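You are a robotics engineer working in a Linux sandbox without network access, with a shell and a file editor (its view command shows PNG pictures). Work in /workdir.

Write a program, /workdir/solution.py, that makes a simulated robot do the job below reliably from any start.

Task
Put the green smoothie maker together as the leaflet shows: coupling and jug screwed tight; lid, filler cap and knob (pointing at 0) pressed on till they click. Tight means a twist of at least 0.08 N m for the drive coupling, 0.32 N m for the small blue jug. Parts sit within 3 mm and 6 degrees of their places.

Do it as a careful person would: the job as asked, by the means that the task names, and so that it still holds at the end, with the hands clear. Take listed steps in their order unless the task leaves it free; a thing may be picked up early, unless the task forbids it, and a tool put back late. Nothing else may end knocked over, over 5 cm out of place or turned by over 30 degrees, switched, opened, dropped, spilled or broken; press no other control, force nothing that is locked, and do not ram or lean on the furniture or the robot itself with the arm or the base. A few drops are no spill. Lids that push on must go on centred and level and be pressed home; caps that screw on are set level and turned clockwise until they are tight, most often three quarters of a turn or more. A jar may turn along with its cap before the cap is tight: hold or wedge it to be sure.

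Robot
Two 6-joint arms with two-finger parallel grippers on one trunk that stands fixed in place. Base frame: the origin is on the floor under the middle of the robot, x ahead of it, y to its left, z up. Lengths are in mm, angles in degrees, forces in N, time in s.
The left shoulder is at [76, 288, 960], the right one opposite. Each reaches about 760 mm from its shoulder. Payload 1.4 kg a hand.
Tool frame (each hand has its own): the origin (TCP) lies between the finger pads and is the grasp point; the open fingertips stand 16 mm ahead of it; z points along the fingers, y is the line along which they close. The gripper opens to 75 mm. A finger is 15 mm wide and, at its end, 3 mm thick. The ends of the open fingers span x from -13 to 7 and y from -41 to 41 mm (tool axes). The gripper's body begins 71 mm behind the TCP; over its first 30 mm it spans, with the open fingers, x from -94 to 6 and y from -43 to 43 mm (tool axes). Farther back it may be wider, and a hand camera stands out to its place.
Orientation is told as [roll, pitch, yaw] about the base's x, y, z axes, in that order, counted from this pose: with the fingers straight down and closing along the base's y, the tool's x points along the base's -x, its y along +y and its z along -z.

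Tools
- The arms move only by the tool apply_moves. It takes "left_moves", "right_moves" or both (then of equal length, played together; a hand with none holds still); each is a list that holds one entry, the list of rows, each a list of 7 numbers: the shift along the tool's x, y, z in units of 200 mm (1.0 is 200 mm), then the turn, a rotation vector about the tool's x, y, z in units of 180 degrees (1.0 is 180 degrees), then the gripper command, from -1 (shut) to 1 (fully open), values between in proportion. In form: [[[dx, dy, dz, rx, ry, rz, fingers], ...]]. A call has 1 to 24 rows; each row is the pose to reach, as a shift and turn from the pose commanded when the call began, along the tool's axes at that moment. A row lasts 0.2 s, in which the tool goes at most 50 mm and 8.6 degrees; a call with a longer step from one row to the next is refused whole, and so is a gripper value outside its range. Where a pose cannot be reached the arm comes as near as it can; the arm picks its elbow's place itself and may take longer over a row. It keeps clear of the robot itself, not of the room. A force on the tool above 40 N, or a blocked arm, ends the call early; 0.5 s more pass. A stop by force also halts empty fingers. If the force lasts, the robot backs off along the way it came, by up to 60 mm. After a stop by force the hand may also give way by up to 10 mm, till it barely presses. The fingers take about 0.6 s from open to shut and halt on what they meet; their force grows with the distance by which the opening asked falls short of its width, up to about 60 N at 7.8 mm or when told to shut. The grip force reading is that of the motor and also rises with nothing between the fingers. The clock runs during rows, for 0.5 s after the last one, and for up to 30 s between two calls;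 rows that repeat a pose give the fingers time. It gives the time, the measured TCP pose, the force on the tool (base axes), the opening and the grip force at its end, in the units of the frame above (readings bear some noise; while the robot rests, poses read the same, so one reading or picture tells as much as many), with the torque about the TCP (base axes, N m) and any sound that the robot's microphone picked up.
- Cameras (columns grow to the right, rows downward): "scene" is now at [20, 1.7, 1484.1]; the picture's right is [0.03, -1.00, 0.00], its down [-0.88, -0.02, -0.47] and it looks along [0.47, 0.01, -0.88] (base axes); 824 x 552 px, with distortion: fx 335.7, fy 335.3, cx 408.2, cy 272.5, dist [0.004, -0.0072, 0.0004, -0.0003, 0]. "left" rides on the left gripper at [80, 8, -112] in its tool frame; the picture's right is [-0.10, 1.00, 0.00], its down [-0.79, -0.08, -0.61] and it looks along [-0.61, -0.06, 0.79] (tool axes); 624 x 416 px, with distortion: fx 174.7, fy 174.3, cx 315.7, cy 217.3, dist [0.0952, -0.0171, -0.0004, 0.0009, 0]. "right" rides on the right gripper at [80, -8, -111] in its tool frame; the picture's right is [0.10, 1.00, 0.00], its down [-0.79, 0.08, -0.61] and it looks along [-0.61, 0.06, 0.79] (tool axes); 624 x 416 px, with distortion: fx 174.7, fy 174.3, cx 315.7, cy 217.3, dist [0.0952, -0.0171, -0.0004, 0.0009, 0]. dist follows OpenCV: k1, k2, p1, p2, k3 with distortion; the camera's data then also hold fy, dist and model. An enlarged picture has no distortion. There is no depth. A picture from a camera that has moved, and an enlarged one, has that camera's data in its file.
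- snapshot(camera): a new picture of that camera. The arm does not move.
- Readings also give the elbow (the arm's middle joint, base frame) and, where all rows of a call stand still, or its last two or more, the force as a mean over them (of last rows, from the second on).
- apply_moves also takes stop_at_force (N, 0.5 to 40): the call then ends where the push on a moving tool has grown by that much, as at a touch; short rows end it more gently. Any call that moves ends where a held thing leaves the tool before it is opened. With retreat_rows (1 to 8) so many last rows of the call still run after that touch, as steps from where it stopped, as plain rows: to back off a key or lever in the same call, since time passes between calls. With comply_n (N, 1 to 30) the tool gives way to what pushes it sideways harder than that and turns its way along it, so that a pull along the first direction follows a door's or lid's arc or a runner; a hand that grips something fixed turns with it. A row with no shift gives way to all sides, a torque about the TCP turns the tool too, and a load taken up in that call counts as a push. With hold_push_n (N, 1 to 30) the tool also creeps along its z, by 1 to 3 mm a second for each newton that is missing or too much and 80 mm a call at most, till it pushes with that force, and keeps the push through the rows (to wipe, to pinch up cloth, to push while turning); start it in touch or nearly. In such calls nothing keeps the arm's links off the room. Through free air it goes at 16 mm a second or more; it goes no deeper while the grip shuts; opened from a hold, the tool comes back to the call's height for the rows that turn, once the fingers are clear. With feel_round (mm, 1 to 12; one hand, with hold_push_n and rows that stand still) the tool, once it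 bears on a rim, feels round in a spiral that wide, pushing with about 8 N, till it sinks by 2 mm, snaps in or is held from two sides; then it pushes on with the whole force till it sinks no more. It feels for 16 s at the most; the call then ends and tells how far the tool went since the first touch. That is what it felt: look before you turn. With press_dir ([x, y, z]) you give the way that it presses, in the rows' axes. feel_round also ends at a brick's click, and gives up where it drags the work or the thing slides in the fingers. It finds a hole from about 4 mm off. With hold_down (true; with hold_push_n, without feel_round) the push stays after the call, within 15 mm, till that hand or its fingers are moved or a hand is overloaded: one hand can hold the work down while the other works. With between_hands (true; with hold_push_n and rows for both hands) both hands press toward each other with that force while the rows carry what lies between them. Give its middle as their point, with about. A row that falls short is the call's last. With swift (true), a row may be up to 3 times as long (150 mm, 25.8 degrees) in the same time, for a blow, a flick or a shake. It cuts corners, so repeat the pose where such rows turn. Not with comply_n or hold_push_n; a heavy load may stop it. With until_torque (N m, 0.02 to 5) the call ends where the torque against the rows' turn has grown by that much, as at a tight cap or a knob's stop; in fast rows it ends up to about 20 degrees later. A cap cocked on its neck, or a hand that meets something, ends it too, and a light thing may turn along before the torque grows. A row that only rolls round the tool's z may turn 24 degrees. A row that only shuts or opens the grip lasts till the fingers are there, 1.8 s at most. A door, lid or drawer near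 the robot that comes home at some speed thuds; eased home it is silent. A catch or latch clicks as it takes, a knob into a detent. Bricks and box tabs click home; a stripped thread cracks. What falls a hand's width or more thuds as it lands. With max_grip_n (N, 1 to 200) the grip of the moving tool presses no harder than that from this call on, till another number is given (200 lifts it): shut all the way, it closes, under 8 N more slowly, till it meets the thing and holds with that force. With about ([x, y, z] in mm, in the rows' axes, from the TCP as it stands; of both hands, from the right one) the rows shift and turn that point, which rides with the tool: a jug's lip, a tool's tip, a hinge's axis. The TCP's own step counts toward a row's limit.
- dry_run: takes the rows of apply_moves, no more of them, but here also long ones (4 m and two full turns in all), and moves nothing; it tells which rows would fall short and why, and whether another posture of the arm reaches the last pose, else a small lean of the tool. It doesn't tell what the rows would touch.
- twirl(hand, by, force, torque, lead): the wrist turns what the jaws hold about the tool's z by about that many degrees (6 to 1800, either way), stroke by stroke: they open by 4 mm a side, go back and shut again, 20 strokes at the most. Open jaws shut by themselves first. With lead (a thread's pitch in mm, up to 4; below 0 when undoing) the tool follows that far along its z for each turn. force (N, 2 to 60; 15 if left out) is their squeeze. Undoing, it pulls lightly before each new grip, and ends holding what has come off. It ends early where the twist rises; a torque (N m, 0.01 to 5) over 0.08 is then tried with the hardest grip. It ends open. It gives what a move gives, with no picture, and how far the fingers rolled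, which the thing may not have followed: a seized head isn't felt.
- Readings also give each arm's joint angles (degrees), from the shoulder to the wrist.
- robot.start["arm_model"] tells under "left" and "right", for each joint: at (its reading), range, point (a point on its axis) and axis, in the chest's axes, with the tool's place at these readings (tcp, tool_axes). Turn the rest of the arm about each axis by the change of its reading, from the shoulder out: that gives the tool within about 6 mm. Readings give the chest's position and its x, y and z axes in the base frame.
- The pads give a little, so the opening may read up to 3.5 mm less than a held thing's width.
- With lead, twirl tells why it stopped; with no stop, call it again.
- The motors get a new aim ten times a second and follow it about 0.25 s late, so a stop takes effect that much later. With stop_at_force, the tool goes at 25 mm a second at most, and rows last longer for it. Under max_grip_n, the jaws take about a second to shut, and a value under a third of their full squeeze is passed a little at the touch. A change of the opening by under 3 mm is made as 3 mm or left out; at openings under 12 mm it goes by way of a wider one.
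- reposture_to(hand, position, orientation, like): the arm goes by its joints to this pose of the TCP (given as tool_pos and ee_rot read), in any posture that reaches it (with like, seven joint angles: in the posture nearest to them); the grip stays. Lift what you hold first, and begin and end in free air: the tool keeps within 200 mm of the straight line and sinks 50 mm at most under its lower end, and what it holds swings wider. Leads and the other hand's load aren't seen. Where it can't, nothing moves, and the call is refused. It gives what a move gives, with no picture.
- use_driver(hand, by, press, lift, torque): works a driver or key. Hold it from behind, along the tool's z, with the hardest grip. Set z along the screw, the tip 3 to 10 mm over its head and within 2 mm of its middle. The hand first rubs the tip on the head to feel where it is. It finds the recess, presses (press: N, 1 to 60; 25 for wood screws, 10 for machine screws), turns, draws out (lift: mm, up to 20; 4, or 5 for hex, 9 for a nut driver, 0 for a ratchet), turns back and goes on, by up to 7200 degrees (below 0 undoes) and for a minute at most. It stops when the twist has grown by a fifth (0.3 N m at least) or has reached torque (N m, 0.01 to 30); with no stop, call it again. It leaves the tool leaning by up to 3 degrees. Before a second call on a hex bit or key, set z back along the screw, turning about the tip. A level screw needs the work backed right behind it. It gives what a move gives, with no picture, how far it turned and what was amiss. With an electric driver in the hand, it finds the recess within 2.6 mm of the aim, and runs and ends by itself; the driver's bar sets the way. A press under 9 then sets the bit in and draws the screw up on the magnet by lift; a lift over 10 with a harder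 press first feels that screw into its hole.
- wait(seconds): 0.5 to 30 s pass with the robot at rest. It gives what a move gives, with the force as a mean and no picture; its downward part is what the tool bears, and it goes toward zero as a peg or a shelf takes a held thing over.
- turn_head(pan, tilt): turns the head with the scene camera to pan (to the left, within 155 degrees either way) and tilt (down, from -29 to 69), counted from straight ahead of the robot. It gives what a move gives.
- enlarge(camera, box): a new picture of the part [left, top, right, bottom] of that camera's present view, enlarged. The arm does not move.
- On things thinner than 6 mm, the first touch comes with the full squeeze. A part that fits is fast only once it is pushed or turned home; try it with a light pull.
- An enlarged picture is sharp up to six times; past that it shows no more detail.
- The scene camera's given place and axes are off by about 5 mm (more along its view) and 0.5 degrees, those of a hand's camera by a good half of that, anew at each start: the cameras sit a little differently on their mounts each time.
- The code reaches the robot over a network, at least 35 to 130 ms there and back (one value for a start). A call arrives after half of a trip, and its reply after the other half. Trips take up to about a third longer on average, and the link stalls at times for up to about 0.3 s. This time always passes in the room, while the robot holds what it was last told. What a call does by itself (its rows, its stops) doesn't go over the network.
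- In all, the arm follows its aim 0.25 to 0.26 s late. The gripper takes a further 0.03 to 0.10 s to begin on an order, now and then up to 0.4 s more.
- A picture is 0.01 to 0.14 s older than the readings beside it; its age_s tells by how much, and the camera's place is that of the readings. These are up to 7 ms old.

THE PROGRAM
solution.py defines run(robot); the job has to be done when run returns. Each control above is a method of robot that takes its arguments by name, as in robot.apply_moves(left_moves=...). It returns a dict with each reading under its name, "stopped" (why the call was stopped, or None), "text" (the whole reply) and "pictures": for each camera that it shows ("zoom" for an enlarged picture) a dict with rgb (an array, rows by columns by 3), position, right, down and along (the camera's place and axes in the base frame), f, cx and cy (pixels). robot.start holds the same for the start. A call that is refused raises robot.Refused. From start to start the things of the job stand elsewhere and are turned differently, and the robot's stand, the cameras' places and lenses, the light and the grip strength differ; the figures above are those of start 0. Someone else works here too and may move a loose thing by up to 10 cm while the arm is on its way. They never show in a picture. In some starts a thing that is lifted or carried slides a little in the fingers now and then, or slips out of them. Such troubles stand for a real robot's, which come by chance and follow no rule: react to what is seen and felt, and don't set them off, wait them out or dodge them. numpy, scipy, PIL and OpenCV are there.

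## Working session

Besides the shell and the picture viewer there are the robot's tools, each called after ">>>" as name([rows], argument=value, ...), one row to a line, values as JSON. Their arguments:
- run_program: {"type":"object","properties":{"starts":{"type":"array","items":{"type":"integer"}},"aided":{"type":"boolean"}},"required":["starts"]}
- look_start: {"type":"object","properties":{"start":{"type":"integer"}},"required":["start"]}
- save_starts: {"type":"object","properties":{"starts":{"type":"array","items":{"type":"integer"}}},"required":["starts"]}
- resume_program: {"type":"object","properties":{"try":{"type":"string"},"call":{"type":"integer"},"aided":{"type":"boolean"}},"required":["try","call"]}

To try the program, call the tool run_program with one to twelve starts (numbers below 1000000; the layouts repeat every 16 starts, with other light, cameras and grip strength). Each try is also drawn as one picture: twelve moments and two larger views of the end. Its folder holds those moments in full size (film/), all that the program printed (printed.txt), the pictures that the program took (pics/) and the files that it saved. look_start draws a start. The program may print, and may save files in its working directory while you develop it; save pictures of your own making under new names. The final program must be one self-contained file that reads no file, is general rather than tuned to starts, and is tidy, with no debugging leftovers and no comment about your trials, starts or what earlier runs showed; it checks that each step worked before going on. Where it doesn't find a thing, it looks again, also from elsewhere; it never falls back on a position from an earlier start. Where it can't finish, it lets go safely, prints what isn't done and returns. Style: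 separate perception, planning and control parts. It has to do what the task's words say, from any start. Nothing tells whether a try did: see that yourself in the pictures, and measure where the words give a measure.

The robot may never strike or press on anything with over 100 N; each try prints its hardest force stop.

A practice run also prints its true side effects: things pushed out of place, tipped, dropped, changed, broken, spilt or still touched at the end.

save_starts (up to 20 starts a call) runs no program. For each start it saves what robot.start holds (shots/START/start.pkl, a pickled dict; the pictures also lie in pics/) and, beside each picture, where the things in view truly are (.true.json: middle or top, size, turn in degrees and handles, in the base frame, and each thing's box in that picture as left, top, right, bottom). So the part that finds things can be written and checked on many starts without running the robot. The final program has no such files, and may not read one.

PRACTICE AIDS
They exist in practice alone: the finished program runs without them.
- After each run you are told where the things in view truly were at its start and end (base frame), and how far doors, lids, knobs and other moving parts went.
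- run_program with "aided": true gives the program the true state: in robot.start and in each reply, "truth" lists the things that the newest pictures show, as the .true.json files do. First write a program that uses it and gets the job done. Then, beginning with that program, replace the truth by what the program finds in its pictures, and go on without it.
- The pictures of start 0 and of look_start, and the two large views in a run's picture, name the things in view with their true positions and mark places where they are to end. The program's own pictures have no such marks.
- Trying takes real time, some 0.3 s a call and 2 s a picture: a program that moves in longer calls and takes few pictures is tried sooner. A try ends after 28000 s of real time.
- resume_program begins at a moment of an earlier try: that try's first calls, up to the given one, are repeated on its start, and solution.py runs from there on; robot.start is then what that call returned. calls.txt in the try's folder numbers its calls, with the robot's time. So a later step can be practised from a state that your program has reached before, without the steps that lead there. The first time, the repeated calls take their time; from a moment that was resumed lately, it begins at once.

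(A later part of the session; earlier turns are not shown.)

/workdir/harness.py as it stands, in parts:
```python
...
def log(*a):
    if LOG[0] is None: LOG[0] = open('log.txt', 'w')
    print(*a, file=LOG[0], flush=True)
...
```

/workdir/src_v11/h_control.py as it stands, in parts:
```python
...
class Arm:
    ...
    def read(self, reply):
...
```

```bash
cd /workdir && cat src/j_job.py src/i_hand.py
```

```text
# =============================================================================
# The job
# =============================================================================


class Job:
    """The leaflet's steps in their order; each is checked, and tried again after a fresh look if it fails."""

    ATTEMPTS = 8

    def __init__(self, robot):
        self.scene, self.head = Scene(), Head(robot)
        self.hands = [Hand(robot, name, self.scene) for name in ("left", "right")]
        self.mishaps = (Trouble, robot.Refused)
        self.up_to_date = False
        self.threaded = set()

    def run(self):
        steps = {"knob": self.fit_knob, "coupling": self.screw_on, "foot": self.set_in, "ring": self.fit_ring,
                 "jug": self.screw_on, "lid": self.press_on, "cap": self.press_on}
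        to_do = list(steps)
        for name, step in steps.items():
            if self.attempt(step, name):
                to_do.remove(name)
                log('DONE', name)  # dev
            elif name not in self.scene.fastened:
                break
        self.free_hands()
        print("Not done: " + ", ".join(to_do) if to_do else "The smoothie maker is put together.")

    def attempt(self, step, name):
        """Carries out a step, clearing up and looking round after each mishap; tells whether it worked."""
        for count in range(1, self.ATTEMPTS + 1):
            try:
                if not self.up_to_date:
                    self.look_round()
                if name not in self.scene.things or count % 3 == 0 and self.scene.on_worktop(name):
                    self.search(name)
                step(name)
                return True
            except self.mishaps as trouble:
                print(f"{name}: {trouble}")
                log('TROUBLE', name, trouble)  # dev
                self.free_hands()
                self.up_to_date = False
        return False

    def free_hands(self):
        for hand in self.hands:
            for action in (hand.put_back, hand.put_back, hand.release, hand.release, hand.park, hand.park, hand.arm.anchor):
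                try:
                    action()
                except self.mishaps as trouble:
                    print(f"{hand.arm.name} hand: {trouble}")
                    log('TROUBLE free', trouble)  # dev

    def use(self, hand):
        """Makes a hand the one at work and parks the other."""
        self.hands.sort(key=lambda other: other is not hand)
        self.hands[1].park()
        return hand

    def hand_for(self, name):
        """The hand at work, unless the other one is clearly nearer to a thing."""
        distances = [np.linalg.norm(hand.arm.linkage.root - self.scene.things[name].p) for hand in self.hands]
        return self.use(self.hands[int(distances[1] < distances[0] - 50 and self.hands[0].part is None)])

    def look_round(self):
        """Finds the things, brings the base within easy reach and has both hands learn where they truly are."""
        for hand in self.hands:
            hand.park()
        seen = survey(self.head, self.scene)
        if "base" not in self.scene.things:
            self.search("base")
        place = handier_place(self.scene) if "base" in seen and "jug" not in self.scene.mounted else None
        if place:
            hand = self.hand_for("base")
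            if not hand.calibrated:
                hand.calibrate()
            hand.pull(place)
            hand.calibrate(Hand.VANTAGES[2:4])
        for hand in self.hands[::-1]:
            if not hand.calibrated:
                self.use(hand).calibrate()
        self.up_to_date = True

    def search(self, name):
        """Looks for a thing with the hands' cameras: on the side where it was last, on the other, and on its seat."""
        last = self.scene.stands.get(name)
        hands = sorted(self.hands, key=lambda hand: -hand.arm.side * (1 if last is None else last[1]))
        if any(self.use(hand).search(name) for hand in hands) or name in self.scene.things:
            return
        if last is None:
            raise Trouble(f"the {name} can't be found")
        self.scene.mount(name)
        self.check(self.hand_for(name), name, highest=8)

    # ---- the steps ----

    def bring(self, name):
        """Takes a part to its seat, unless it is there already, and gives the hand that is to go on with it.

        A part that can't go straight there is first set down on the way.
        """
        for _ in range(3):
            if name == "jug":
                self.stand_up(name)
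            hand = self.hand_for(name)
            if name in self.scene.mounted:
                return hand
            turn = hand.take(GRIPS[name], partial(hand.planner.transfer, name, self.scene))
            if turn is not None:
                hand.set_in(turn)
                return hand
            self.look_round()
            hand = self.hand_for(name)
            hand.relocate(GRIPS[name], partial(hand.planner.stopover, name, self.scene))
        raise Trouble(f"the {name} can't be brought to its seat")

    def stand_up(self, name):
        """If the jug has toppled, stands it up by its rim; where no hand can get at that, it is first turned by its neck."""
        for _ in range(4):
            if not self.scene.things[name].toppled:
                return
            ways = [(hand, GRIPS[name], partial(hand.planner.stopover, name, self.scene)) for hand in self.hands]
            ways += [(hand, NECK, partial(hand.planner.turnabout, name, self.scene)) for hand in self.hands]
            hand, grip, plan = next((way for way in ways if way[2]()), ways[0])
            self.use(hand).relocate(grip, plan)
            self.look_round()
        raise Trouble(f"the {name} can't be stood up")

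    def check(self, hand, name, highest=2.5):
        """Lets go of a part and makes sure that it is on its seat; if it is not, it counts as loose again."""
        was_held, host_seen, last = hand.part is not None, False, None
        if was_held:
            hand.let_go()
        for seen, found in hand.examine(name, was_held):
            if found and np.linalg.norm(found.p[:2]) < 4 and -4 < found.p[2] < highest and found.tilt < 4:
                self.scene.confirm(name, found)
                return found
            host_seen, last = host_seen or seen, found or last
        if host_seen and name not in self.scene.fastened | self.threaded:
            self.scene.unmount(name, last)
        raise Trouble(f"the {name} does not sit right")

    def set_in(self, name):
        self.check(self.bring(name), name)

    def fit_ring(self, name):
        ring = self.scene.things[name]
        if name not in self.scene.mounted and ring.gap(self.scene.seat(name))[0] < 25:
            if ring.tilt > 4:
                self.hand_for(name).tuck_in(name)
            self.scene.mount(name)
        self.set_in(name)

    def fit_knob(self, name):
        hand = self.bring(name)
        for _ in range(6):
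            fast = name in self.scene.fastened
            if fast or hand.part is None:
                askew = self.check(hand, name, highest=2.5 if fast else 8).yaw
                if fast and abs(askew) < 4.5:
                    return
                hand.take_hold(name, -askew)
            hand.check_hold()
            askew = hand.gauge(SEATS[name].pose, keyed=True)[3]
            if abs(askew) < 1.5 and not fast:
                self.press_home(hand, name)
            elif abs(askew + hand.twist(-askew)) > 1:
                hand.let_go()
        if hand.part is None and name not in self.scene.fastened:
            self.scene.mounted.remove(name)
        raise Trouble("the knob does not point at 0")

    def press_home(self, hand, name):
        """Presses a part until it clicks; one that three firm presses leave at its full depth has clicked unheard."""
        for _ in range(3):
            hand.take_hold(name, 0)
            hand.press()
            if name in self.scene.fastened:
                return
            height = self.check(hand, name, highest=8).p[2]
        if height > 1.5:
            raise Trouble(f"the {name} does not click")
        self.scene.fastened.add(name)

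    def press_on(self, name):
        hand = self.bring(name)
        if name not in self.scene.fastened:
            self.press_home(hand, name)
        self.check(hand, name)

    def screw_on(self, name):
        """Turns a part until it stops. It is tight if it stops again at once in a new grip, since fingers may also jam."""
        hand, stop = self.bring(name), np.inf
        if name not in self.threaded:
            self.check(hand, name, highest=8)
        for _ in range(20):
            if name in self.scene.fastened:
                return self.check(hand, name, highest=4)
            if hand.part:
                hand.let_go()
            hand.take_hold(name, -120)
            self.threaded.add(name)
            before, stop = stop, hand.screw()
            if np.isfinite(before) and stop < 23:
                self.scene.fastened.add(name)
        raise Trouble(f"the {name} does not get tight")


def run(robot):
    Job(robot).run()


# =============================================================================
# Control: what a hand does with the things
# =============================================================================

# A thread is near its end where it resists with the first torque (N m), and at its stop where it resists with the second.
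# Both lie well above what is asked, as the joints' friction is in them.
THREADS = {"coupling": (0.22, 0.36), "jug": (0.45, 0.8)}


class Hand:
    """Takes, carries, sets in, turns and presses parts with one arm, checking by its camera."""

    VANTAGES = ((0, 35, 70, 95), (0, 15, 120, 110), (40, 30, 40, 75), (-40, 30, 40, 75), (0, 55, 0, 80))
    LOOKOUTS = ((285, 190, 935, -10), (360, 340, 960, 5), (420, 90, 1000, 10), (520, 300, 980, 25))

    def __init__(self, robot, name, scene):
        self.arm, self.scene = Arm(robot, name), scene
        self.planner = Planner(self.arm.calibration)
        self.mount_known = self.calibrated = False
        self.part = self.home = self.grip = self.grasp = None

    @property
    def part_pose(self):
        return self.arm.pose @ self.scene.held[self.part]

    @property
    def spheres(self):
        spheres = hand_spheres(max(self.arm.opening, self.arm.width), self.arm.side)
        return np.vstack([spheres, part_spheres(self.part, self.scene.held[self.part])]) if self.part else spheres

    def travel(self, pose):
        self.arm.move(*self.planner.route(self.arm.pose, pose, self.spheres, self.scene.around()), pose)

    def park(self):
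        pose = Pose([230, 430 * self.arm.side, 1000], tool_axes(0, 0))
        if self.arm.pose.gap(pose)[0] > 30:
            self.travel(pose)

    # ---- looking ----

    def inspect(self, name, *spheres, **options):
        return self.scene.inspect(self.arm, name, *spheres, **options)

    def locate(self, name, **options):
        """Finds a thing anew; the coupling on its shaft is found by the collar round it."""
        if name != "coupling" or name not in self.scene.mounted:
            return self.inspect(name, **options)
        self.inspect(*COLLAR, **options)
        return self.scene.things[name]

    def calibrate(self, vantages=VANTAGES):
        """Looks at the fingers and, from several sides, at the base to learn where the hand truly is."""
        calibration = self.arm.calibration
        calibration.add_landmark(self.scene.things["base"])
        self.arm.opening, hits, misses = 75, 0, 0
        for vantage in vantages:
            pose = self.planner.vantage(self.scene.things["base"] @ (COLLAR_TOP * UP), *vantage, self.scene.around())
            if pose is None:
                continue
            self.travel(pose)
            if not self.mount_known:
                self.mount_known = calibration.fit_mount(self.arm.look(self.arm.pose.p, 48), self.arm.width)
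            rough = len(calibration.sightings) < 2
            view, fit = self.scene.sight(self.arm, "base", reach=40 if rough else 16 if hits else 25, tilt=5 if rough else 3)
            if fit.quality > 0.75:
                calibration.note(view, fit)
                self.scene.update("base", calibration.landmark())
            hits, misses = hits + (fit.quality > 0.75), misses + (fit.quality <= 0.75)
            if misses > 1:
                break
        self.calibrated = len(calibration.sightings) > 2
        if misses > 1 or not (hits and self.calibrated):
            raise Trouble("the base is not where it was")

    def search(self, name):
        """Looks for a thing on the worktop from several places; tells whether it was found."""
        known = {other: pose for other, pose in self.scene.around(name).items() if other in SHAPES}
        self.arm.opening = 75
        for x, y, z, lean in self.LOOKOUTS:
            lookout = Pose([x, y * self.arm.side, z], tool_axes(0, lean))
            if self.planner.margin(lookout) > 3 and room(self.spheres, [lookout], self.scene.around())[0] > 20:
                self.travel(lookout)
                pose = find(self.arm, self.arm.glance(), name, self.scene.shape(name, whole=True), known)
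                if pose:
                    self.scene.discover(name, pose, lanes(self.arm, name, pose))
                    return True
        return False

    def examine(self, name, where_it_is):
        """Looks at a part on its seat, first from where the hand is if so asked, then from two sides.

        For each look it gives whether the host was seen and the part's pose as seen from the seat, or None.
        """
        shape, watch = SHAPES[name], SEATS[name].watch
        for swing in (None, 0, 35)[not where_it_is:]:
            if swing is not None:
                pose = self.planner.vantage(self.scene.seat(name) @ (shape.height * UP), swing, 25, 30 + 1.5 * shape.radius,
                                            45 + 0.1 * shape.height, self.scene.around())
                if pose is None:
                    continue
                self.arm.opening = 75
                self.travel(pose)
            _, host = self.scene.sight(self.arm, *watch, reach=10 if swing is None else 22)
            if host.quality >= 0.7:
                self.scene.update(watch[0], host.pose)
            _, fit = self.scene.sight(self.arm, name, reach=6 if swing is None else 10, tilt=4)
            found = self.scene.seat(name).inv @ fit.pose if fit.sure else None
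            log('examine', name, fp(found), self.arm.robot.tinfo(name), self.arm.robot.tinfo('base'))  # dev
            yield host.quality >= 0.7, found

    # ---- taking and letting go ----

    def approach(self, grip, grasp):
        """Brings the open hand over a thing and looks; tells whether it lies as it was thought to."""
        name, expected = grip.name, self.scene.things[grip.name]
        self.arm.opening = grip.opening
        pose = grip.pose(expected, *grasp).shifted(grip.way_off(expected, 14))
< truncated lines 335-343 >
...def seize(self, grip, plan):
        """Grips a thing. plan gives a grasp and an aim, or None; the aim is handed on, or None if there was no plan."""
        for tries_left in (2, 1, 0):
            choice = plan()
            if choice is None:
                return None
            with self.planner.trial(grip, self.scene.things[grip.name], choice[0]):
                if self.approach(grip, choice[0]) or not tries_left:
                    self.close_on(grip, choice[0])
                    return choice[1]

    def close_on(self, grip, grasp):
        """Lowers the open fingers round a thing that they are over and shuts them."""
        name, part = grip.name, self.scene.things[grip.name]
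        hover, tilt = grip.pose(part, *grasp).shifted(grip.way_off(part, 6)), 4.0 if part.tilt > 3 else 1.5
        if hover.gap(self.arm.pose)[0] > 10:
            self.arm.move(hover)
            with suppress(Trouble):
                self.locate(name, tilt=tilt)
        pose = grip.pose(self.scene.things[name], *grasp)
        if self.planner.margin(pose) < -1:
            raise Trouble(f"the {name} is out of reach")
        for _ in range(2):
            self.arm.move(pose.raised(3), step=7)
            self.arm.settle(pose.p)
            if self.arm.pose.gap(pose)[0] < 4.5:
                break
        high = self.arm.pose.p[2] - pose.p[2]
        if name == "ring" and high > 2:
            # The inner finger stands on one of the rails that the ring lies on.
            log('rail', self.arm.pose.p - pose.p)  # dev
            pose = pose.shifted(3.5 * grasp[2] * heading(grasp[0] + 90))
            self.arm.settle(pose.raised(high + 0.5).p)
            self.arm.settle(pose.p)
        log('reach', name, self.arm.pose.p - pose.p)  # dev
        if self.arm.pose.gap(pose)[0] > 6:
            raise Trouble(f"the fingers do not get down to the {name}")
        self.arm.set_opening(0, max_grip_n=grip.force)
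        if self.arm.width < 20 and not grip.wall:
            self.scene.lose(name)
            raise Trouble(f"the fingers have missed the {name}")
        self.home = self.locate(name, tilt=2 * tilt)
        self.part, self.grip, self.grasp = name, grip, grasp
        self.scene.held[name] = self.arm.pose.inv @ self.home

    def take(self, grip, plan):
        """Lifts a loose part as planned, see seize."""
        aim = self.seize(grip, plan)
        if aim is not None:
            self.arm.bear_weight(self.scene.held[self.part] @ (top_of(self.part) / 2 * UP), grip.weight)
            self.arm.move(self.arm.pose.raised(25), step=10)
            self.check_hold()
        return aim

    def relocate(self, grip, plan):
        """Takes a loose part and sets it down elsewhere on the worktop, as planned."""
        place = self.take(grip, plan)
        if place is None:
            raise Trouble(f"the {grip.name} and its seat are not both within reach")
        self.put_down(place)

    def check_hold(self):
        """Finds where the part sits in the fingers; it may have slid in them or out of them."""
        for reach, tilt in ((8, 3), (16, 10)):
            _, fit = self.scene.sight(self.arm, self.part, reach=reach, tilt=tilt)
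            if fit.sure:
                self.scene.held[self.part] = self.arm.pose.inv @ fit.pose
                return
        raise Trouble(f"the {self.part} has slipped")

    def lower(self):
        """Lets the held part down until it rests."""
        self.arm.dip(self.part_pose.p, 18)
        self.arm.bear_weight()

    def put_down(self, place):
        pose = place @ self.scene.held[self.part].inv
        self.travel(pose.raised(20))
        self.arm.move(pose.raised(3), step=6)
        self.lower()
        self.scene.things[self.part] = place
        if place is not self.home:
            self.scene.lanes[self.part] = []
        self.let_go()

    def let_go(self, sweep=None):
        """Opens the fingers and draws them up off the part, after sweeping over it by that way if one is given."""
        name, part = self.part, self.part_pose
        self.scene.things[name] = part if part.toppled else upright(self.scene.things[name].p, part.yaw)
        self.forget_part()
        self.arm.relax()
        self.arm.set_opening(self.grip.opening)
        if sweep is not None:
            self.arm.move(self.arm.pose.shifted(sweep), step=3)
        clear = self.arm.pose.shifted(self.grip.way_off(part, 12))
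        for _ in range(3):
            self.arm.move(clear, step=10)
            if self.arm.pose.p[2] > clear.p[2] - 8:
                break

    def forget_part(self):
        del self.scene.held[self.part]
        self.part = None
        self.arm.bear_weight()

    def put_back(self):
        """Sets a loose part down where it came from; one that has caught on its seat stays there."""
        if self.part is None or self.part in self.scene.mounted:
            return
        if self.arm.emptied:
            self.scene.dropped(self.part, self.part_pose)
            return self.forget_part()
        start = self.arm.pose
        self.arm.move(start.raised(16), step=5)
        if self.arm.pose.p[2] - start.p[2] < 7 and self.planner.margin(start.raised(16)) > 0:
            self.arm.move(start, step=5)
            self.scene.things[self.part] = self.part_pose
            self.scene.mounted.append(self.part)
        else:
            self.put_down(self.home)

    def release(self):
        """Opens the hand, whatever state it is in, and lifts it clear."""
        if self.part:
            return self.let_go()
        if self.arm.opening == 0:
            self.arm.set_opening(max(24, self.arm.width + 14))
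        if room(self.spheres, [self.arm.pose], self.scene.around())[0] < 3:
            self.arm.move(self.arm.pose.raised(25), step=10)

    def pull(self, place):
        """Slides the base over the table to that pose by its collar, or by the foot that stands in the collar."""
        name = "foot" if "foot" in self.scene.mounted else "base"
        change = place @ self.scene.things["base"].inv
        if self.seize(GRIPS[name], lambda: self.planner.drag(name, self.scene, change)) is not None:
            base = self.scene.things["base"]
            self.arm.move(change @ self.arm.pose, load=[*9 * unit(place.p - base.p), 0, 0, 0], step=10, turn=3)
            self.scene.update("base", upright(base.p + (self.part_pose.p - self.home.p) * [1, 1, 0],
                                              base.yaw + wrap(self.part_pose.yaw - self.home.yaw)))
            self.let_go()

    # ---- setting in ----

    def gauge(self, seat, keyed=False):
        """How far the held part is from its seat (x, y, z, yaw), by a picture of the host."""
        spec = SEATS[self.part]
        self.inspect(*spec.watch, reach=6)
        seat, part = self.scene.things[spec.host] @ seat, self.part_pose
        report(self, seat, 'gauge')  # dev
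        return np.append(part.p - seat.p, wrap(part.yaw - seat.yaw) * keyed)

    def set_in(self, turn):
        """Carries the held part over its seat and steers it in."""
        name, spec = self.part, SEATS[self.part]
        seat = spec.pose @ upright((0, 0, 0), turn)
        far = unit(self.scene.held[name].inv.p * [-1, -1, 0])
        if spec.tip:
            seat = seat @ Pose().turned(spec.tip * np.cross(UP, far), SHAPES[name].radius * far).shifted(-1.5 * far)

        def over(rise):
            return (self.scene.things[spec.host] @ seat).raised(spec.entry + rise) @ self.scene.held[name].inv

        clear = max(22.0, TABLE + COLLAR_TOP + 16 - self.scene.seat(name).p[2] - spec.entry)
        for rise in (clear, 22, 22):
            self.travel(over(rise))
            self.inspect(*spec.watch, reach=20)
            self.check_hold()
            if self.planner.margin(over(8)) < -1:
                self.planner.spare += 3
                raise Trouble(f"the seat of the {name} is out of reach")
            if self.arm.pose.gap(over(22))[0] < 12:
                break
        self.arm.move(over(8), step=8)
        self.steer(seat)
        if spec.tip:
            inward = self.part_pose.R @ far * [1, 1, 0]
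            self.arm.nudge(self.arm.change_for(self.part_pose.p, 3 * inward), 2)
            self.arm.dip(self.part_pose.p, self.gauge(seat)[2] - 4.5)
        else:
            self.lower()
        self.scene.mount(name, turn)
        self.grasp = (bearing(self.arm.pose.R[:, 1]) - 90, *self.grasp[1:])
        if spec.tip:
            self.let_go(sweep=10 * inward)

    def steer(self, seat):
        """Lines the part up over its seat and lowers it until it has entered, aiming a little differently after each miss."""
        spec = SEATS[self.part]
        for count in range(14):
            if self.gauge(seat)[2] < spec.entry - 1.5:
                return
            aside = 0.55 * spec.play * np.sqrt(count) * heading(180 + 137.5 * count) * [1.3, 0.8, 0]
            aside = rot_z(bearing(self.arm.pose.R[:, 1]) - 90) @ aside
            mouth = (self.scene.things[spec.host] @ seat @ upright((0, 0, 0), 1.2 * np.sin(2 * count))).shifted(spec.entry * UP + aside)
            self.line_up(mouth, spec)
            self.arm.dip(self.part_pose.p, self.part_pose.p[2] - mouth.p[2] + 3.5)
            self.check_hold()
        raise Trouble(f"the {self.part} does not go in")

    def line_up(self, mouth, spec):
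        """Hovers with the held part and sets the wrist so that the shoulder alone will take it to the mouth of its seat."""
        for _ in range(12):
            part = self.part_pose
            askew = wrap(mouth.yaw - part.yaw)
            step = [*(mouth.p - part.p), askew][:3 + (abs(askew) > spec.swivel)]
            change, rates = self.arm.change_for(part.p, step), self.arm.rates(part.p)
            high = -change[SHOULDER] * rates[2, SHOULDER]
            wrong = np.linalg.norm(change * rates[:2], axis=0) > spec.play / 2
            wrong[ROLL], wrong[SHOULDER] = len(step) > 3, high > 7
            log('line', np.round(change * np.linalg.norm(rates[:2], axis=0), 2)[3:], 'high %.1f' % high, wrong[1:] * 1)  # dev
            if not wrong.any() or step[2] > 1.5:
                break
            wrong[SHOULDER] |= high < 1.5
            change[SHOULDER] = (3.5 - high) / rates[2, SHOULDER]
            self.arm.nudge(0.8 * change * wrong)

    def tuck_in(self, name):
        """Pushes a ring that hangs on the rim of its seat against the other side, from within, so that it drops in."""
        low = unit(self.scene.things[name].R[:, 2] * [1, 1, 0])
        offset = (self.scene.things[name].p - self.scene.seat(name).p) * [1, 1, 0]
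        grasp, fingers = self.planner.tuck(name, self.scene, bearing(low)), Grip(name, 0, 0)
        self.arm.opening = GRIPS[name].opening
        self.travel(fingers.pose(self.scene.seat(name), *grasp).raised(40))
        self.inspect(*SEATS[name].watch, reach=20)
        self.arm.set_opening(0, max_grip_n=GRIPS[name].force)
        middle = fingers.pose(self.scene.seat(name), *grasp)
        within = middle.shifted(offset + 6 * low).raised(5)
        self.arm.move(within, step=8)
        self.arm.settle(within.p)
        self.arm.dip(self.arm.pose.p, 12)
        floor = middle.raised(self.arm.pose.p[2] - middle.p[2])
        log('tuck', grasp, low, offset, self.arm.pose.p - middle.p, self.arm.robot.tinfo(name))  # dev
        self.arm.move(floor.shifted(23 * low), step=3, load=[*(2 * low - 1.5 * UP), 0, 0, 0])
        log('tuck end', self.arm.pose.p - middle.p, self.arm.robot.tinfo(name))  # dev
        self.arm.move(floor.shifted(10 * low).raised(3), floor.raised(35), step=7)

    # ---- fastening ----

    def take_hold(self, name, angle):
        """Grips a part on its seat, unless it is in the hand, so that it can be turned toward that angle."""
        if self.part is None:
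            self.seize(GRIPS[name], lambda: (self.planner.stroke(name, self.scene, angle), angle))

    def leaning(self, pose, force):
        """The load that leans on the held part, through its axis as far as the grip allows."""
        axis = (pose @ self.scene.held[self.part]).p
        return pushing(pose, axis + (pose.p - axis) * (0.5 if self.grip.wall else 0.0), force)

    def press(self):
        """Presses the held part harder and harder until it clicks."""
        heard, rest = self.arm.clicks, self.arm.pose
        with suppress(Blocked):
            for force in range(8, 50, 4):
                self.arm.move(self.arm.pose.raised(-1), load=self.leaning(self.arm.pose, force))
                log('press', force, fp(self.part_pose), self.arm.robot.tinfo(self.part), self.arm.robot.tinfo('base'))  # dev
                if self.arm.clicks > heard or self.arm.force[2] > 34:
                    break
        if self.arm.clicks > heard:
            self.scene.fastened.add(self.part)
        self.arm.move(rest)

    def twist(self, angle):
        """Turns the held part on its seat as far toward that angle as the arm can; tells how far that is."""
        free = abs(self.planner.free_way(self.part, self.scene, self.grasp, angle)) + 3
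        angle = np.clip(angle, -free, free)
        self.turn_about(self.arm.pose, self.part_pose.p, 0, angle, 1.0)
        self.grasp = (self.grasp[0] + angle, *self.grasp[1:])
        return angle

    def turn_about(self, start, axis, begin, end, push):
        poses = [start.turned(a * UP, axis) for a in np.linspace(begin, end, int(abs(end - begin) / 3) + 2)[1:]]
        self.arm.move(*poses, load=self.leaning(poses[-1], push))

    def resistance(self, axis):
        """The torque (N m) against a clockwise turn about an upright axis."""
        return self.arm.torque[2] + np.cross(self.arm.pose.p - axis, self.arm.force)[2] / 1000

    def screw(self):
        """Turns the held part clockwise for one stroke; gives the angle at which it stopped, or infinity if it ran free.

        Where the fingers or the base give way first, a firm resistance over four steps counts as a stop too.
        """
        start, axis, (firm, hard) = self.arm.pose, self.part_pose.p, THREADS[self.part]
        stroke = -self.planner.free_way(self.part, self.scene, self.grasp, -120)
        turned, torque, resisted = 0.0, firm, 0
        while turned < stroke:
            step = min(stroke - turned, 3.0 if torque > 0.7 * firm else 8.0)
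            self.turn_about(start, axis, -turned, -turned - step, 2.0)
            turned, torque = turned + step, self.resistance(axis)
            if torque > hard:
                self.arm.rest()
                torque = self.resistance(axis)
            resisted = resisted + 1 if torque > firm else max(0, resisted - 1)
            log('turn %.0f' % turned, 'hand %.1f' % rot_vector(self.arm.pose.R @ start.R.T)[2], 'T %.2f' % torque, resisted, self.part_pose.p - axis, self.arm.robot.tinfo(self.part)[-30:], 'base %.0f' % self.arm.robot.true('base').yaw if self.arm.robot.true('base') else '')  # dev
            if torque > hard or resisted == 4:
                return turned
        return np.inf
```

```bash
cd /workdir && cat > t88.py <<'EOF'
import glob,re,numpy as np
rows=[]
for d in sorted(glob.glob('runs/0[345]*_start*')):
    try: L=open(d+'/log.txt').read().split('\n')
    except: continue
    for l in L:
        if l.startswith('press'): break
    for name in ('knob',):
        last=None
        for i,l in enumerate(L):
            m=re.match(r'gauge %s est \[(\S+) (\S+) (\S+?)\] .*true \[(\S+) (\S+) (\S+?)\]'%name,re.sub(r'\s+',' ',l).replace('[ ','[').replace(' ]',']'))
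            if m:
                v=[float(x) for x in m.groups()]
                if v[2]<11: rows.append((d[5:],i,*v))
a=np.array([r[2:] for r in rows])
print(len(a))
for lo in np.arange(-1,11,0.5):
    k=(a[:,5]>=lo)&(a[:,5]<lo+0.5)
    if k.any(): print('true %.1f n %3d est min %.1f p5 %.1f med %.1f p95 %.1f max %.1f'%(lo,k.sum(),a[k,2].min(),*np.percentile(a[k,2],[5,50,95]),a[k,2].max()))
EOF
python3 t88.py; cat src/h_control.py; sed -n 55,86p src/b_parts.py
```

```text
485
true -0.5 n  19 est min -0.9 p5 -0.8 med -0.5 p95 0.0 max 1.0
true 0.5 n  93 est min 0.0 p5 0.4 med 0.9 p95 1.7 max 3.0
true 1.5 n   8 est min 1.3 p5 1.3 med 1.6 p95 3.1 max 3.2
true 2.5 n  16 est min 2.1 p5 2.2 med 2.7 p95 3.0 max 3.0
true 3.5 n  15 est min 2.8 p5 3.0 med 3.9 p95 4.5 max 5.1
true 4.5 n  26 est min 3.8 p5 3.8 med 4.3 p95 5.1 max 6.8
true 5.5 n  16 est min 4.8 p5 4.9 med 5.1 p95 5.7 max 5.7
true 6.5 n  10 est min 5.6 p5 5.8 med 6.4 p95 7.1 max 7.2
true 7.5 n 145 est min 6.4 p5 6.9 med 7.6 p95 8.2 max 8.6
true 8.5 n 129 est min 6.8 p5 7.5 med 8.1 p95 8.4 max 9.1
true 9.5 n   4 est min 8.8 p5 8.8 med 9.1 p95 9.2 max 9.2
true 10.5 n   4 est min 10.0 p5 10.0 med 10.2 p95 10.8 max 10.9


# =============================================================================
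# Control
# =============================================================================


def tool_reading(reply, name):
    roll, pitch, yaw = reply[name + "_ee_rot"]
    return Pose(reply[name + "_tool_pos"], rot_z(yaw) @ rot([0, pitch, 0]) @ rot([roll, 0, 0]) @ TOOL_DOWN)


def between(start, end, step, turn):
    """Poses along the straight way from start (left out) to end."""
    distance, angle = start.gap(end)
    count = max(1, int(np.ceil(max(distance / step, angle / turn) - 1e-6)))
    return [start.toward(end, k / count) for k in range(1, count + 1)]


def pushing(pose, point, force, twist=0.0):
    """The load about the TCP that pushes down through a point and twists clockwise."""
    return np.concatenate([-force * UP, np.cross(point - pose.p, -force * UP) / 1000 - twist * UP])


def zoom_box(picture, local, radii):
    """The 3:2 box of a camera's plain picture that shows spheres given in the camera's frame."""
    height, width = picture["rgb"].shape[:2]
    depth = np.maximum(local[:, 2:], 20.0)
    flat = np.clip(local[:, :2] / depth, -1.8, 1.8)
    square = np.sum(flat ** 2, axis=1, keepdims=True)
    k1, k2 = picture["dist"][:2]
    pixels = flat * (1 + k1 * square + k2 * square ** 2) * picture["f"] + [picture["cx"], picture["cy"]]
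    spans = np.reshape(radii, (-1, 1)) * picture["f"] * np.sqrt(1 + square) / depth
    low, high = np.maximum((pixels - spans).min(axis=0), 0), np.minimum((pixels + spans).max(axis=0), [width, height])
    half = np.clip(np.max((high - low) / [3, 2]), height / 12, height / 2 - 1) * np.array([1.5, 1])
    middle = np.clip((low + high) / 2, half, [width, height] - half)
    return [int(v) for v in (*(middle - half), *(middle + half))]


class Head:
    """Looks at the table with the scene camera."""

    def __init__(self, robot):
        self.robot, self.lens = robot, None

    def glance(self):
        self.robot.turn_head(pan=0, tilt=57)
        self.lens = self.robot.snapshot(camera="scene")["pictures"]["scene"]
        return self.look(WORKTOP[::10, ::10].reshape(-1, 3), 25)

    def look(self, points, radii):
        box = zoom_box(self.lens, camera_pose(self.lens).inv @ np.atleast_2d(points), radii)
        return View(self.robot.enlarge(camera="scene", box=box)["pictures"]["zoom"])


class Arm:
    """Moves one hand to true poses, through soft joints that have friction, and looks with its camera."""

    STIFFNESS = np.array([80.0, 80.0, 80.0, 10.0, 10.0, 10.0])
    SAG = np.array([0.0, 0.0, -0.25, 0.2, 0.0, 0.0])
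    FRICTION = np.array([0.38, 0.72, 0.55, 0.3, 0.3, 0.3])
    SWING_PLAY = 0.16

    def __init__(self, robot, name):
        self.robot, self.name = robot, name
        self.side = 1 if name == "left" else -1
        self.linkage = Linkage(self.side)
        self.clicks, self.emptied, self.adrift = 0, False, False
        self.ways, self.load, self.burden = None, np.zeros(6), (np.zeros(3), 0.0)
        self.command = tool_reading(robot.start, name)
        self.joints = self.linkage.inverse(self.command)
        self.read(robot.start)
        self.opening = self.width
        self.lens = robot.start["pictures"][name]
        self.mount, self.pairs = Pose(R=self.reading.R.T @ camera_pose(self.lens).R), []
        self.align(self.lens)
        self.calibration = Calibration(self.side, self.mount)

    def align(self, picture):
        """Learns from a picture taken at rest how its camera's given place follows from the reading: by a mount and a skew."""
        usual = np.array([80, 8 * self.side, -111.5])
        self.pairs.append((np.hstack([self.reading.R, -np.eye(3)]), camera_pose(picture).p - self.reading @ usual))
        rows, gaps = map(np.concatenate, zip(*self.pairs))
        shifts = np.linalg.solve(rows.T @ rows + np.diag([0.02] * 3 + [0.0002] * 3), rows.T @ gaps)
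        self.mount, self.skew = Pose(usual + shifts[:3], self.mount.R), shifts[3:]
        log('align', self.mount.p, self.skew)  # dev

    def read(self, reply):
        self.reply = reply
        self.follow(tool_reading(reply, self.name))
        self.width = reply[self.name + "_grip_width"]
        self.force, self.torque = np.array(reply[self.name + "_wrist_force"]), np.array(reply[self.name + "_torque"])
        self.emptied |= "left the tool" in (reply.get("stopped") or "")
        self.clicks += any(word in line for line in reply["text"].lower().splitlines() if "heard" in line
                           for word in ("snap", "click"))

    def follow(self, reading):
        """Notes the joints for a reading of the tool. The swing has play: it stays put until its motor has crossed the gap."""
        joints = self.linkage.inverse(reading)
        motor = joints[SWING]
        lead = self.linkage.inverse(self.command)[SWING] - motor
        swing = self.joints[SWING] if abs(lead) < 0.2 else motor - lead
        joints[SWING] = np.clip(swing, motor - self.SWING_PLAY, motor + self.SWING_PLAY)
        self.reading, self.joints = reading, joints

    @property
    def pose(self):
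        return self.calibration.tool(self.joints)

    def glance(self):
        return View(self.robot.snapshot(camera=self.name)["pictures"][self.name], self.calibration.camera(self.joints))

    def look(self, points, radii):
        """An enlarged picture of what lies within the radii of the points, taken at rest."""
        for _ in range(3):
            local = self.calibration.camera(self.joints).inv @ np.atleast_2d(points)
            picture = self.robot.enlarge(camera=self.name, box=zoom_box(self.lens, local, radii))["pictures"]["zoom"]
            before, shown = self.reading, camera_pose(picture).shifted(self.skew) @ self.mount.inv
            if before.gap(shown)[0] < 1.2:
                self.follow(shown)
                break
            self.send([self.command])
            if before.gap(self.reading)[0] < 0.4:
                self.align(picture)
                break
        view = View(picture, self.calibration.camera(self.joints))
        view.joints = self.joints
        return view

    def send(self, commands, **options):
        """Runs commanded poses as rows. Where the arm falls short of one, it goes on from where it has got to."""
        rows = []
        for command in commands:
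            rows += between(rows[-1] if rows else self.command, command, 49.0, 8.4)
        steps = [self.command.inv @ row for row in rows[:24]]
        grip = float(np.clip(self.opening / 37.5 - 1, -1, 1))
        moves = [[[*map(float, step.p / 200), *map(float, rot_vector(step.R) / 180), grip] for step in steps]]
        reply = self.robot.apply_moves(**{self.name + "_moves": moves}, **options)
        self.command = rows[len(steps) - 1]
        self.read(reply)
        if reply.get("stopped") or "out of reach" in reply["text"] or self.adrift:
            self.anchor()
        if reply.get("stopped"):
            raise (Trouble if self.emptied else Blocked)(reply["stopped"].split(";")[0])
        if rows[24:]:
            self.send(rows[24:], **options)

    def anchor(self):
        """Makes the pose that was last read the commanded one, which is not known exactly after a stop or a shortfall."""
        self.command, self.load, self.ways, self.adrift = tool_reading(self.reply, self.name), np.zeros(6), None, True
        position, orientation, angles = (self.reply[self.name + key] for key in ("_tool_pos", "_ee_rot", "_joint angles"))
        with suppress(self.robot.Refused):
            self.read(self.robot.reposture_to(hand=self.name, position=position, orientation=orientation, like=angles))
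            self.adrift = False

    def rest(self):
        self.send([self.command] * 3)

    def strain(self, joints, load):
        """How far the joints' aims must lead for the hand to exert a force (N) and a torque about the TCP (N m)."""
        jacobian = self.linkage.jacobian(joints, self.linkage.forward(joints).p)
        return np.degrees(jacobian.T @ (load * [1e-3, 1e-3, 1e-3, 1, 1, 1]) / self.STIFFNESS)

    def bear_weight(self, point=(0, 0, 0), weight=0.0):
        self.burden = (point, weight)

    def carrying(self, pose):
        """The load that bears the burden: a weight at a point in the hand."""
        return pushing(pose, pose @ self.burden[0], -self.burden[1])

    def aims(self, poses, load):
        """Commands that lead each joint by its friction and its share of the load, to pass through the poses."""
        joints, offsets, band = self.joints, self.calibration.offsets, self.FRICTION
        lead = self.linkage.inverse(self.command) - joints - self.SAG - self.strain(joints, self.load)
        lead = np.clip(lead, -band, band)
        commands = []
        for count, pose in enumerate(poses, 1):
            target = self.calibration.linkage.inverse(pose, JOINT_LOW[ELBOW] - 3 + offsets[ELBOW]) - offsets
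            way, travel = np.sign(target - joints), np.abs(target - joints)
            lead += np.minimum(travel / (0.2 * band), 1) ** 2 * way * np.maximum(band - way * lead, 0)
            share = self.load + (load - self.load) * min(1, count / min(len(poses), 6))
            commands.append(self.linkage.forward(target + lead + self.SAG + self.strain(target, share)))
            joints = target
        return commands

    def move(self, *poses, step=35.0, turn=6.5, load=None):
        """Moves along straight ways through the poses, exerting a load."""
        load = (np.zeros(6) if load is None else np.array(load, float)) + self.carrying(poses[-1])
        path = [self.pose]
        for pose in poses:
            path += between(path[-1], pose, step, turn)
        path += path[-1:] * (int(np.linalg.norm(load - self.load) / 4) + 2 - len(path))
        commands = self.aims(path[1:], load)
        self.load, self.ways = load, None
        self.send(commands)

    def relax(self):
        """Takes the joints' aims back to where they bear the burden and nothing else."""
        self.load, self.ways = self.carrying(self.pose), None
        self.send([self.linkage.forward(self.joints + self.SAG + self.strain(self.joints, self.load))])

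    def rates(self, point):
        """How a point in the hand shifts (x, y, z) and turns about the upright for a degree of each joint."""
        jacobian = self.calibration.linkage.jacobian(self.joints + self.calibration.offsets, point)
        return np.vstack([np.radians(jacobian[:3]), jacobian[5]])

    def change_for(self, point, step):
        """The turns of shoulder and wrist that shift a point in the hand by a small step (x, y, z and maybe a turn)."""
        change, moving = np.zeros(6), [SHOULDER, PITCH, YAW, ROLL][:len(step)]
        change[moving] = np.linalg.solve(self.rates(point)[:len(step), moving], step)
        return change

    def nudge(self, change, rows=1):
        """Turns some joints by small angles while the others stay put in their friction."""
        if self.ways is None:
            aim = self.joints + self.SAG + self.strain(self.joints, self.load)
        else:
            aim = self.linkage.inverse(self.command) - self.ways * self.FRICTION
        self.ways = np.sign(change) * (np.abs(change) > 0.02)
        self.send([self.linkage.forward(aim + self.ways * self.FRICTION + change * row / rows) for row in range(1, rows + 1)])

    def settle(self, place):
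        """Nudges the TCP to a place nearby, as long as small turns of the joints will do."""
        for _ in range(5):
            step = place - self.pose.p
            change = 0.85 * self.change_for(self.pose.p, step)
            if not 1.2 < np.linalg.norm(step) < 12 or np.abs(change).max() > 4 or self.force[2] > 9:
                break
            self.nudge(change)
        self.relax()

    def dip(self, point, depth):
        """Lowers a point in the hand by the shoulder alone, by that depth or until it rests on something."""
        local, rate, asked = self.pose.inv @ point, -self.rates(point)[2, SHOULDER], 0.0
        while True:
            gone = point[2] - (self.pose @ local)[2]
            if gone > depth - 0.7 or asked - gone > 0.8 * rate:
                break
            step = np.clip(depth - gone, 2.0, 6.0 if asked - gone < 0.3 * rate else 2.0)
            self.nudge(np.eye(6)[SHOULDER] * step / rate, int(step / 2))
            asked += step
        self.ways = None

    def set_opening(self, opening, **options):
        self.opening, self.emptied = opening, False
        self.send([self.command], **options)
    "jug": Stack([(JUG_WALL, Pose()), (JUG_BEAD, Pose())]),
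    "lid": Shape([(0, 0), (49.5, 0), (49.5, 10.5), (58, 10.5), (58, 15, 1), (26, 15), (26, 30, 1), (20, 30, 1), (18, 28),
                  (18, 10), (0, 10)], spacing=2.5),
    "cap": Shape([(0, 0), (16.5, 0), (16.5, 7.5), (22, 7.5), *fillet(22, 28, 4.5), (0, 28)], spacing=1.5),
}
MARKED = ("base", "knob", "foot", "jug")


class Seat:
    """Where a part goes on its host, how far above that it first meets the host, and with how much play it goes in.

    While it goes in, the camera watches a thing, in the spheres (x, y, z, radius) given after its name, best from within
    a sector (bearing from the seat, spread). A part with a period has to be within swivel of a turn that is a multiple
    of it; one with a tip goes in leaning by that angle, far side first.
    """

    def __init__(self, host, pose, entry, play, watch, sector=(0, 180), period=0, swivel=180, tip=0):
        self.host, self.pose, self.entry, self.play = host, pose, entry, play
        self.watch, self.sector, self.period, self.swivel, self.tip = watch, sector, period, swivel, tip


COLLAR = ("base", (0, 0, 100, 52))
SEATS = {
    "knob": Seat("base", upright(SHAFT, -90), 8.3, 0.7, ("base", (104, 0, 36, 48)), sector=(68, 100), period=360, swivel=0.7),
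    "coupling": Seat("base", upright((COLLAR_FLOOR - 0.5) * UP), 7.8, 0.7, COLLAR),
    "foot": Seat("base", upright((COLLAR_FLOOR - 0.5) * UP, 90), 11.75, 0.9, COLLAR, period=180, swivel=0.7),
    "ring": Seat("foot", upright(FOOT_FLOOR * UP), 12.2, 1.1, COLLAR, tip=10),
    # The jug goes in with its handle at the back: three quarters of a turn bring it to the left, as in the leaflet.
    "jug": Seat("foot", upright((FOOT_FLOOR + 3.6) * UP, 90), 8.6, 1.0, COLLAR, period=360, swivel=3),
    "lid": Seat("jug", upright(139.5 * UP), 10.5, 1.6, ("jug",)),
    "cap": Seat("lid", upright(22.5 * UP), 7.5, 1.4, ("lid",)),
}
```

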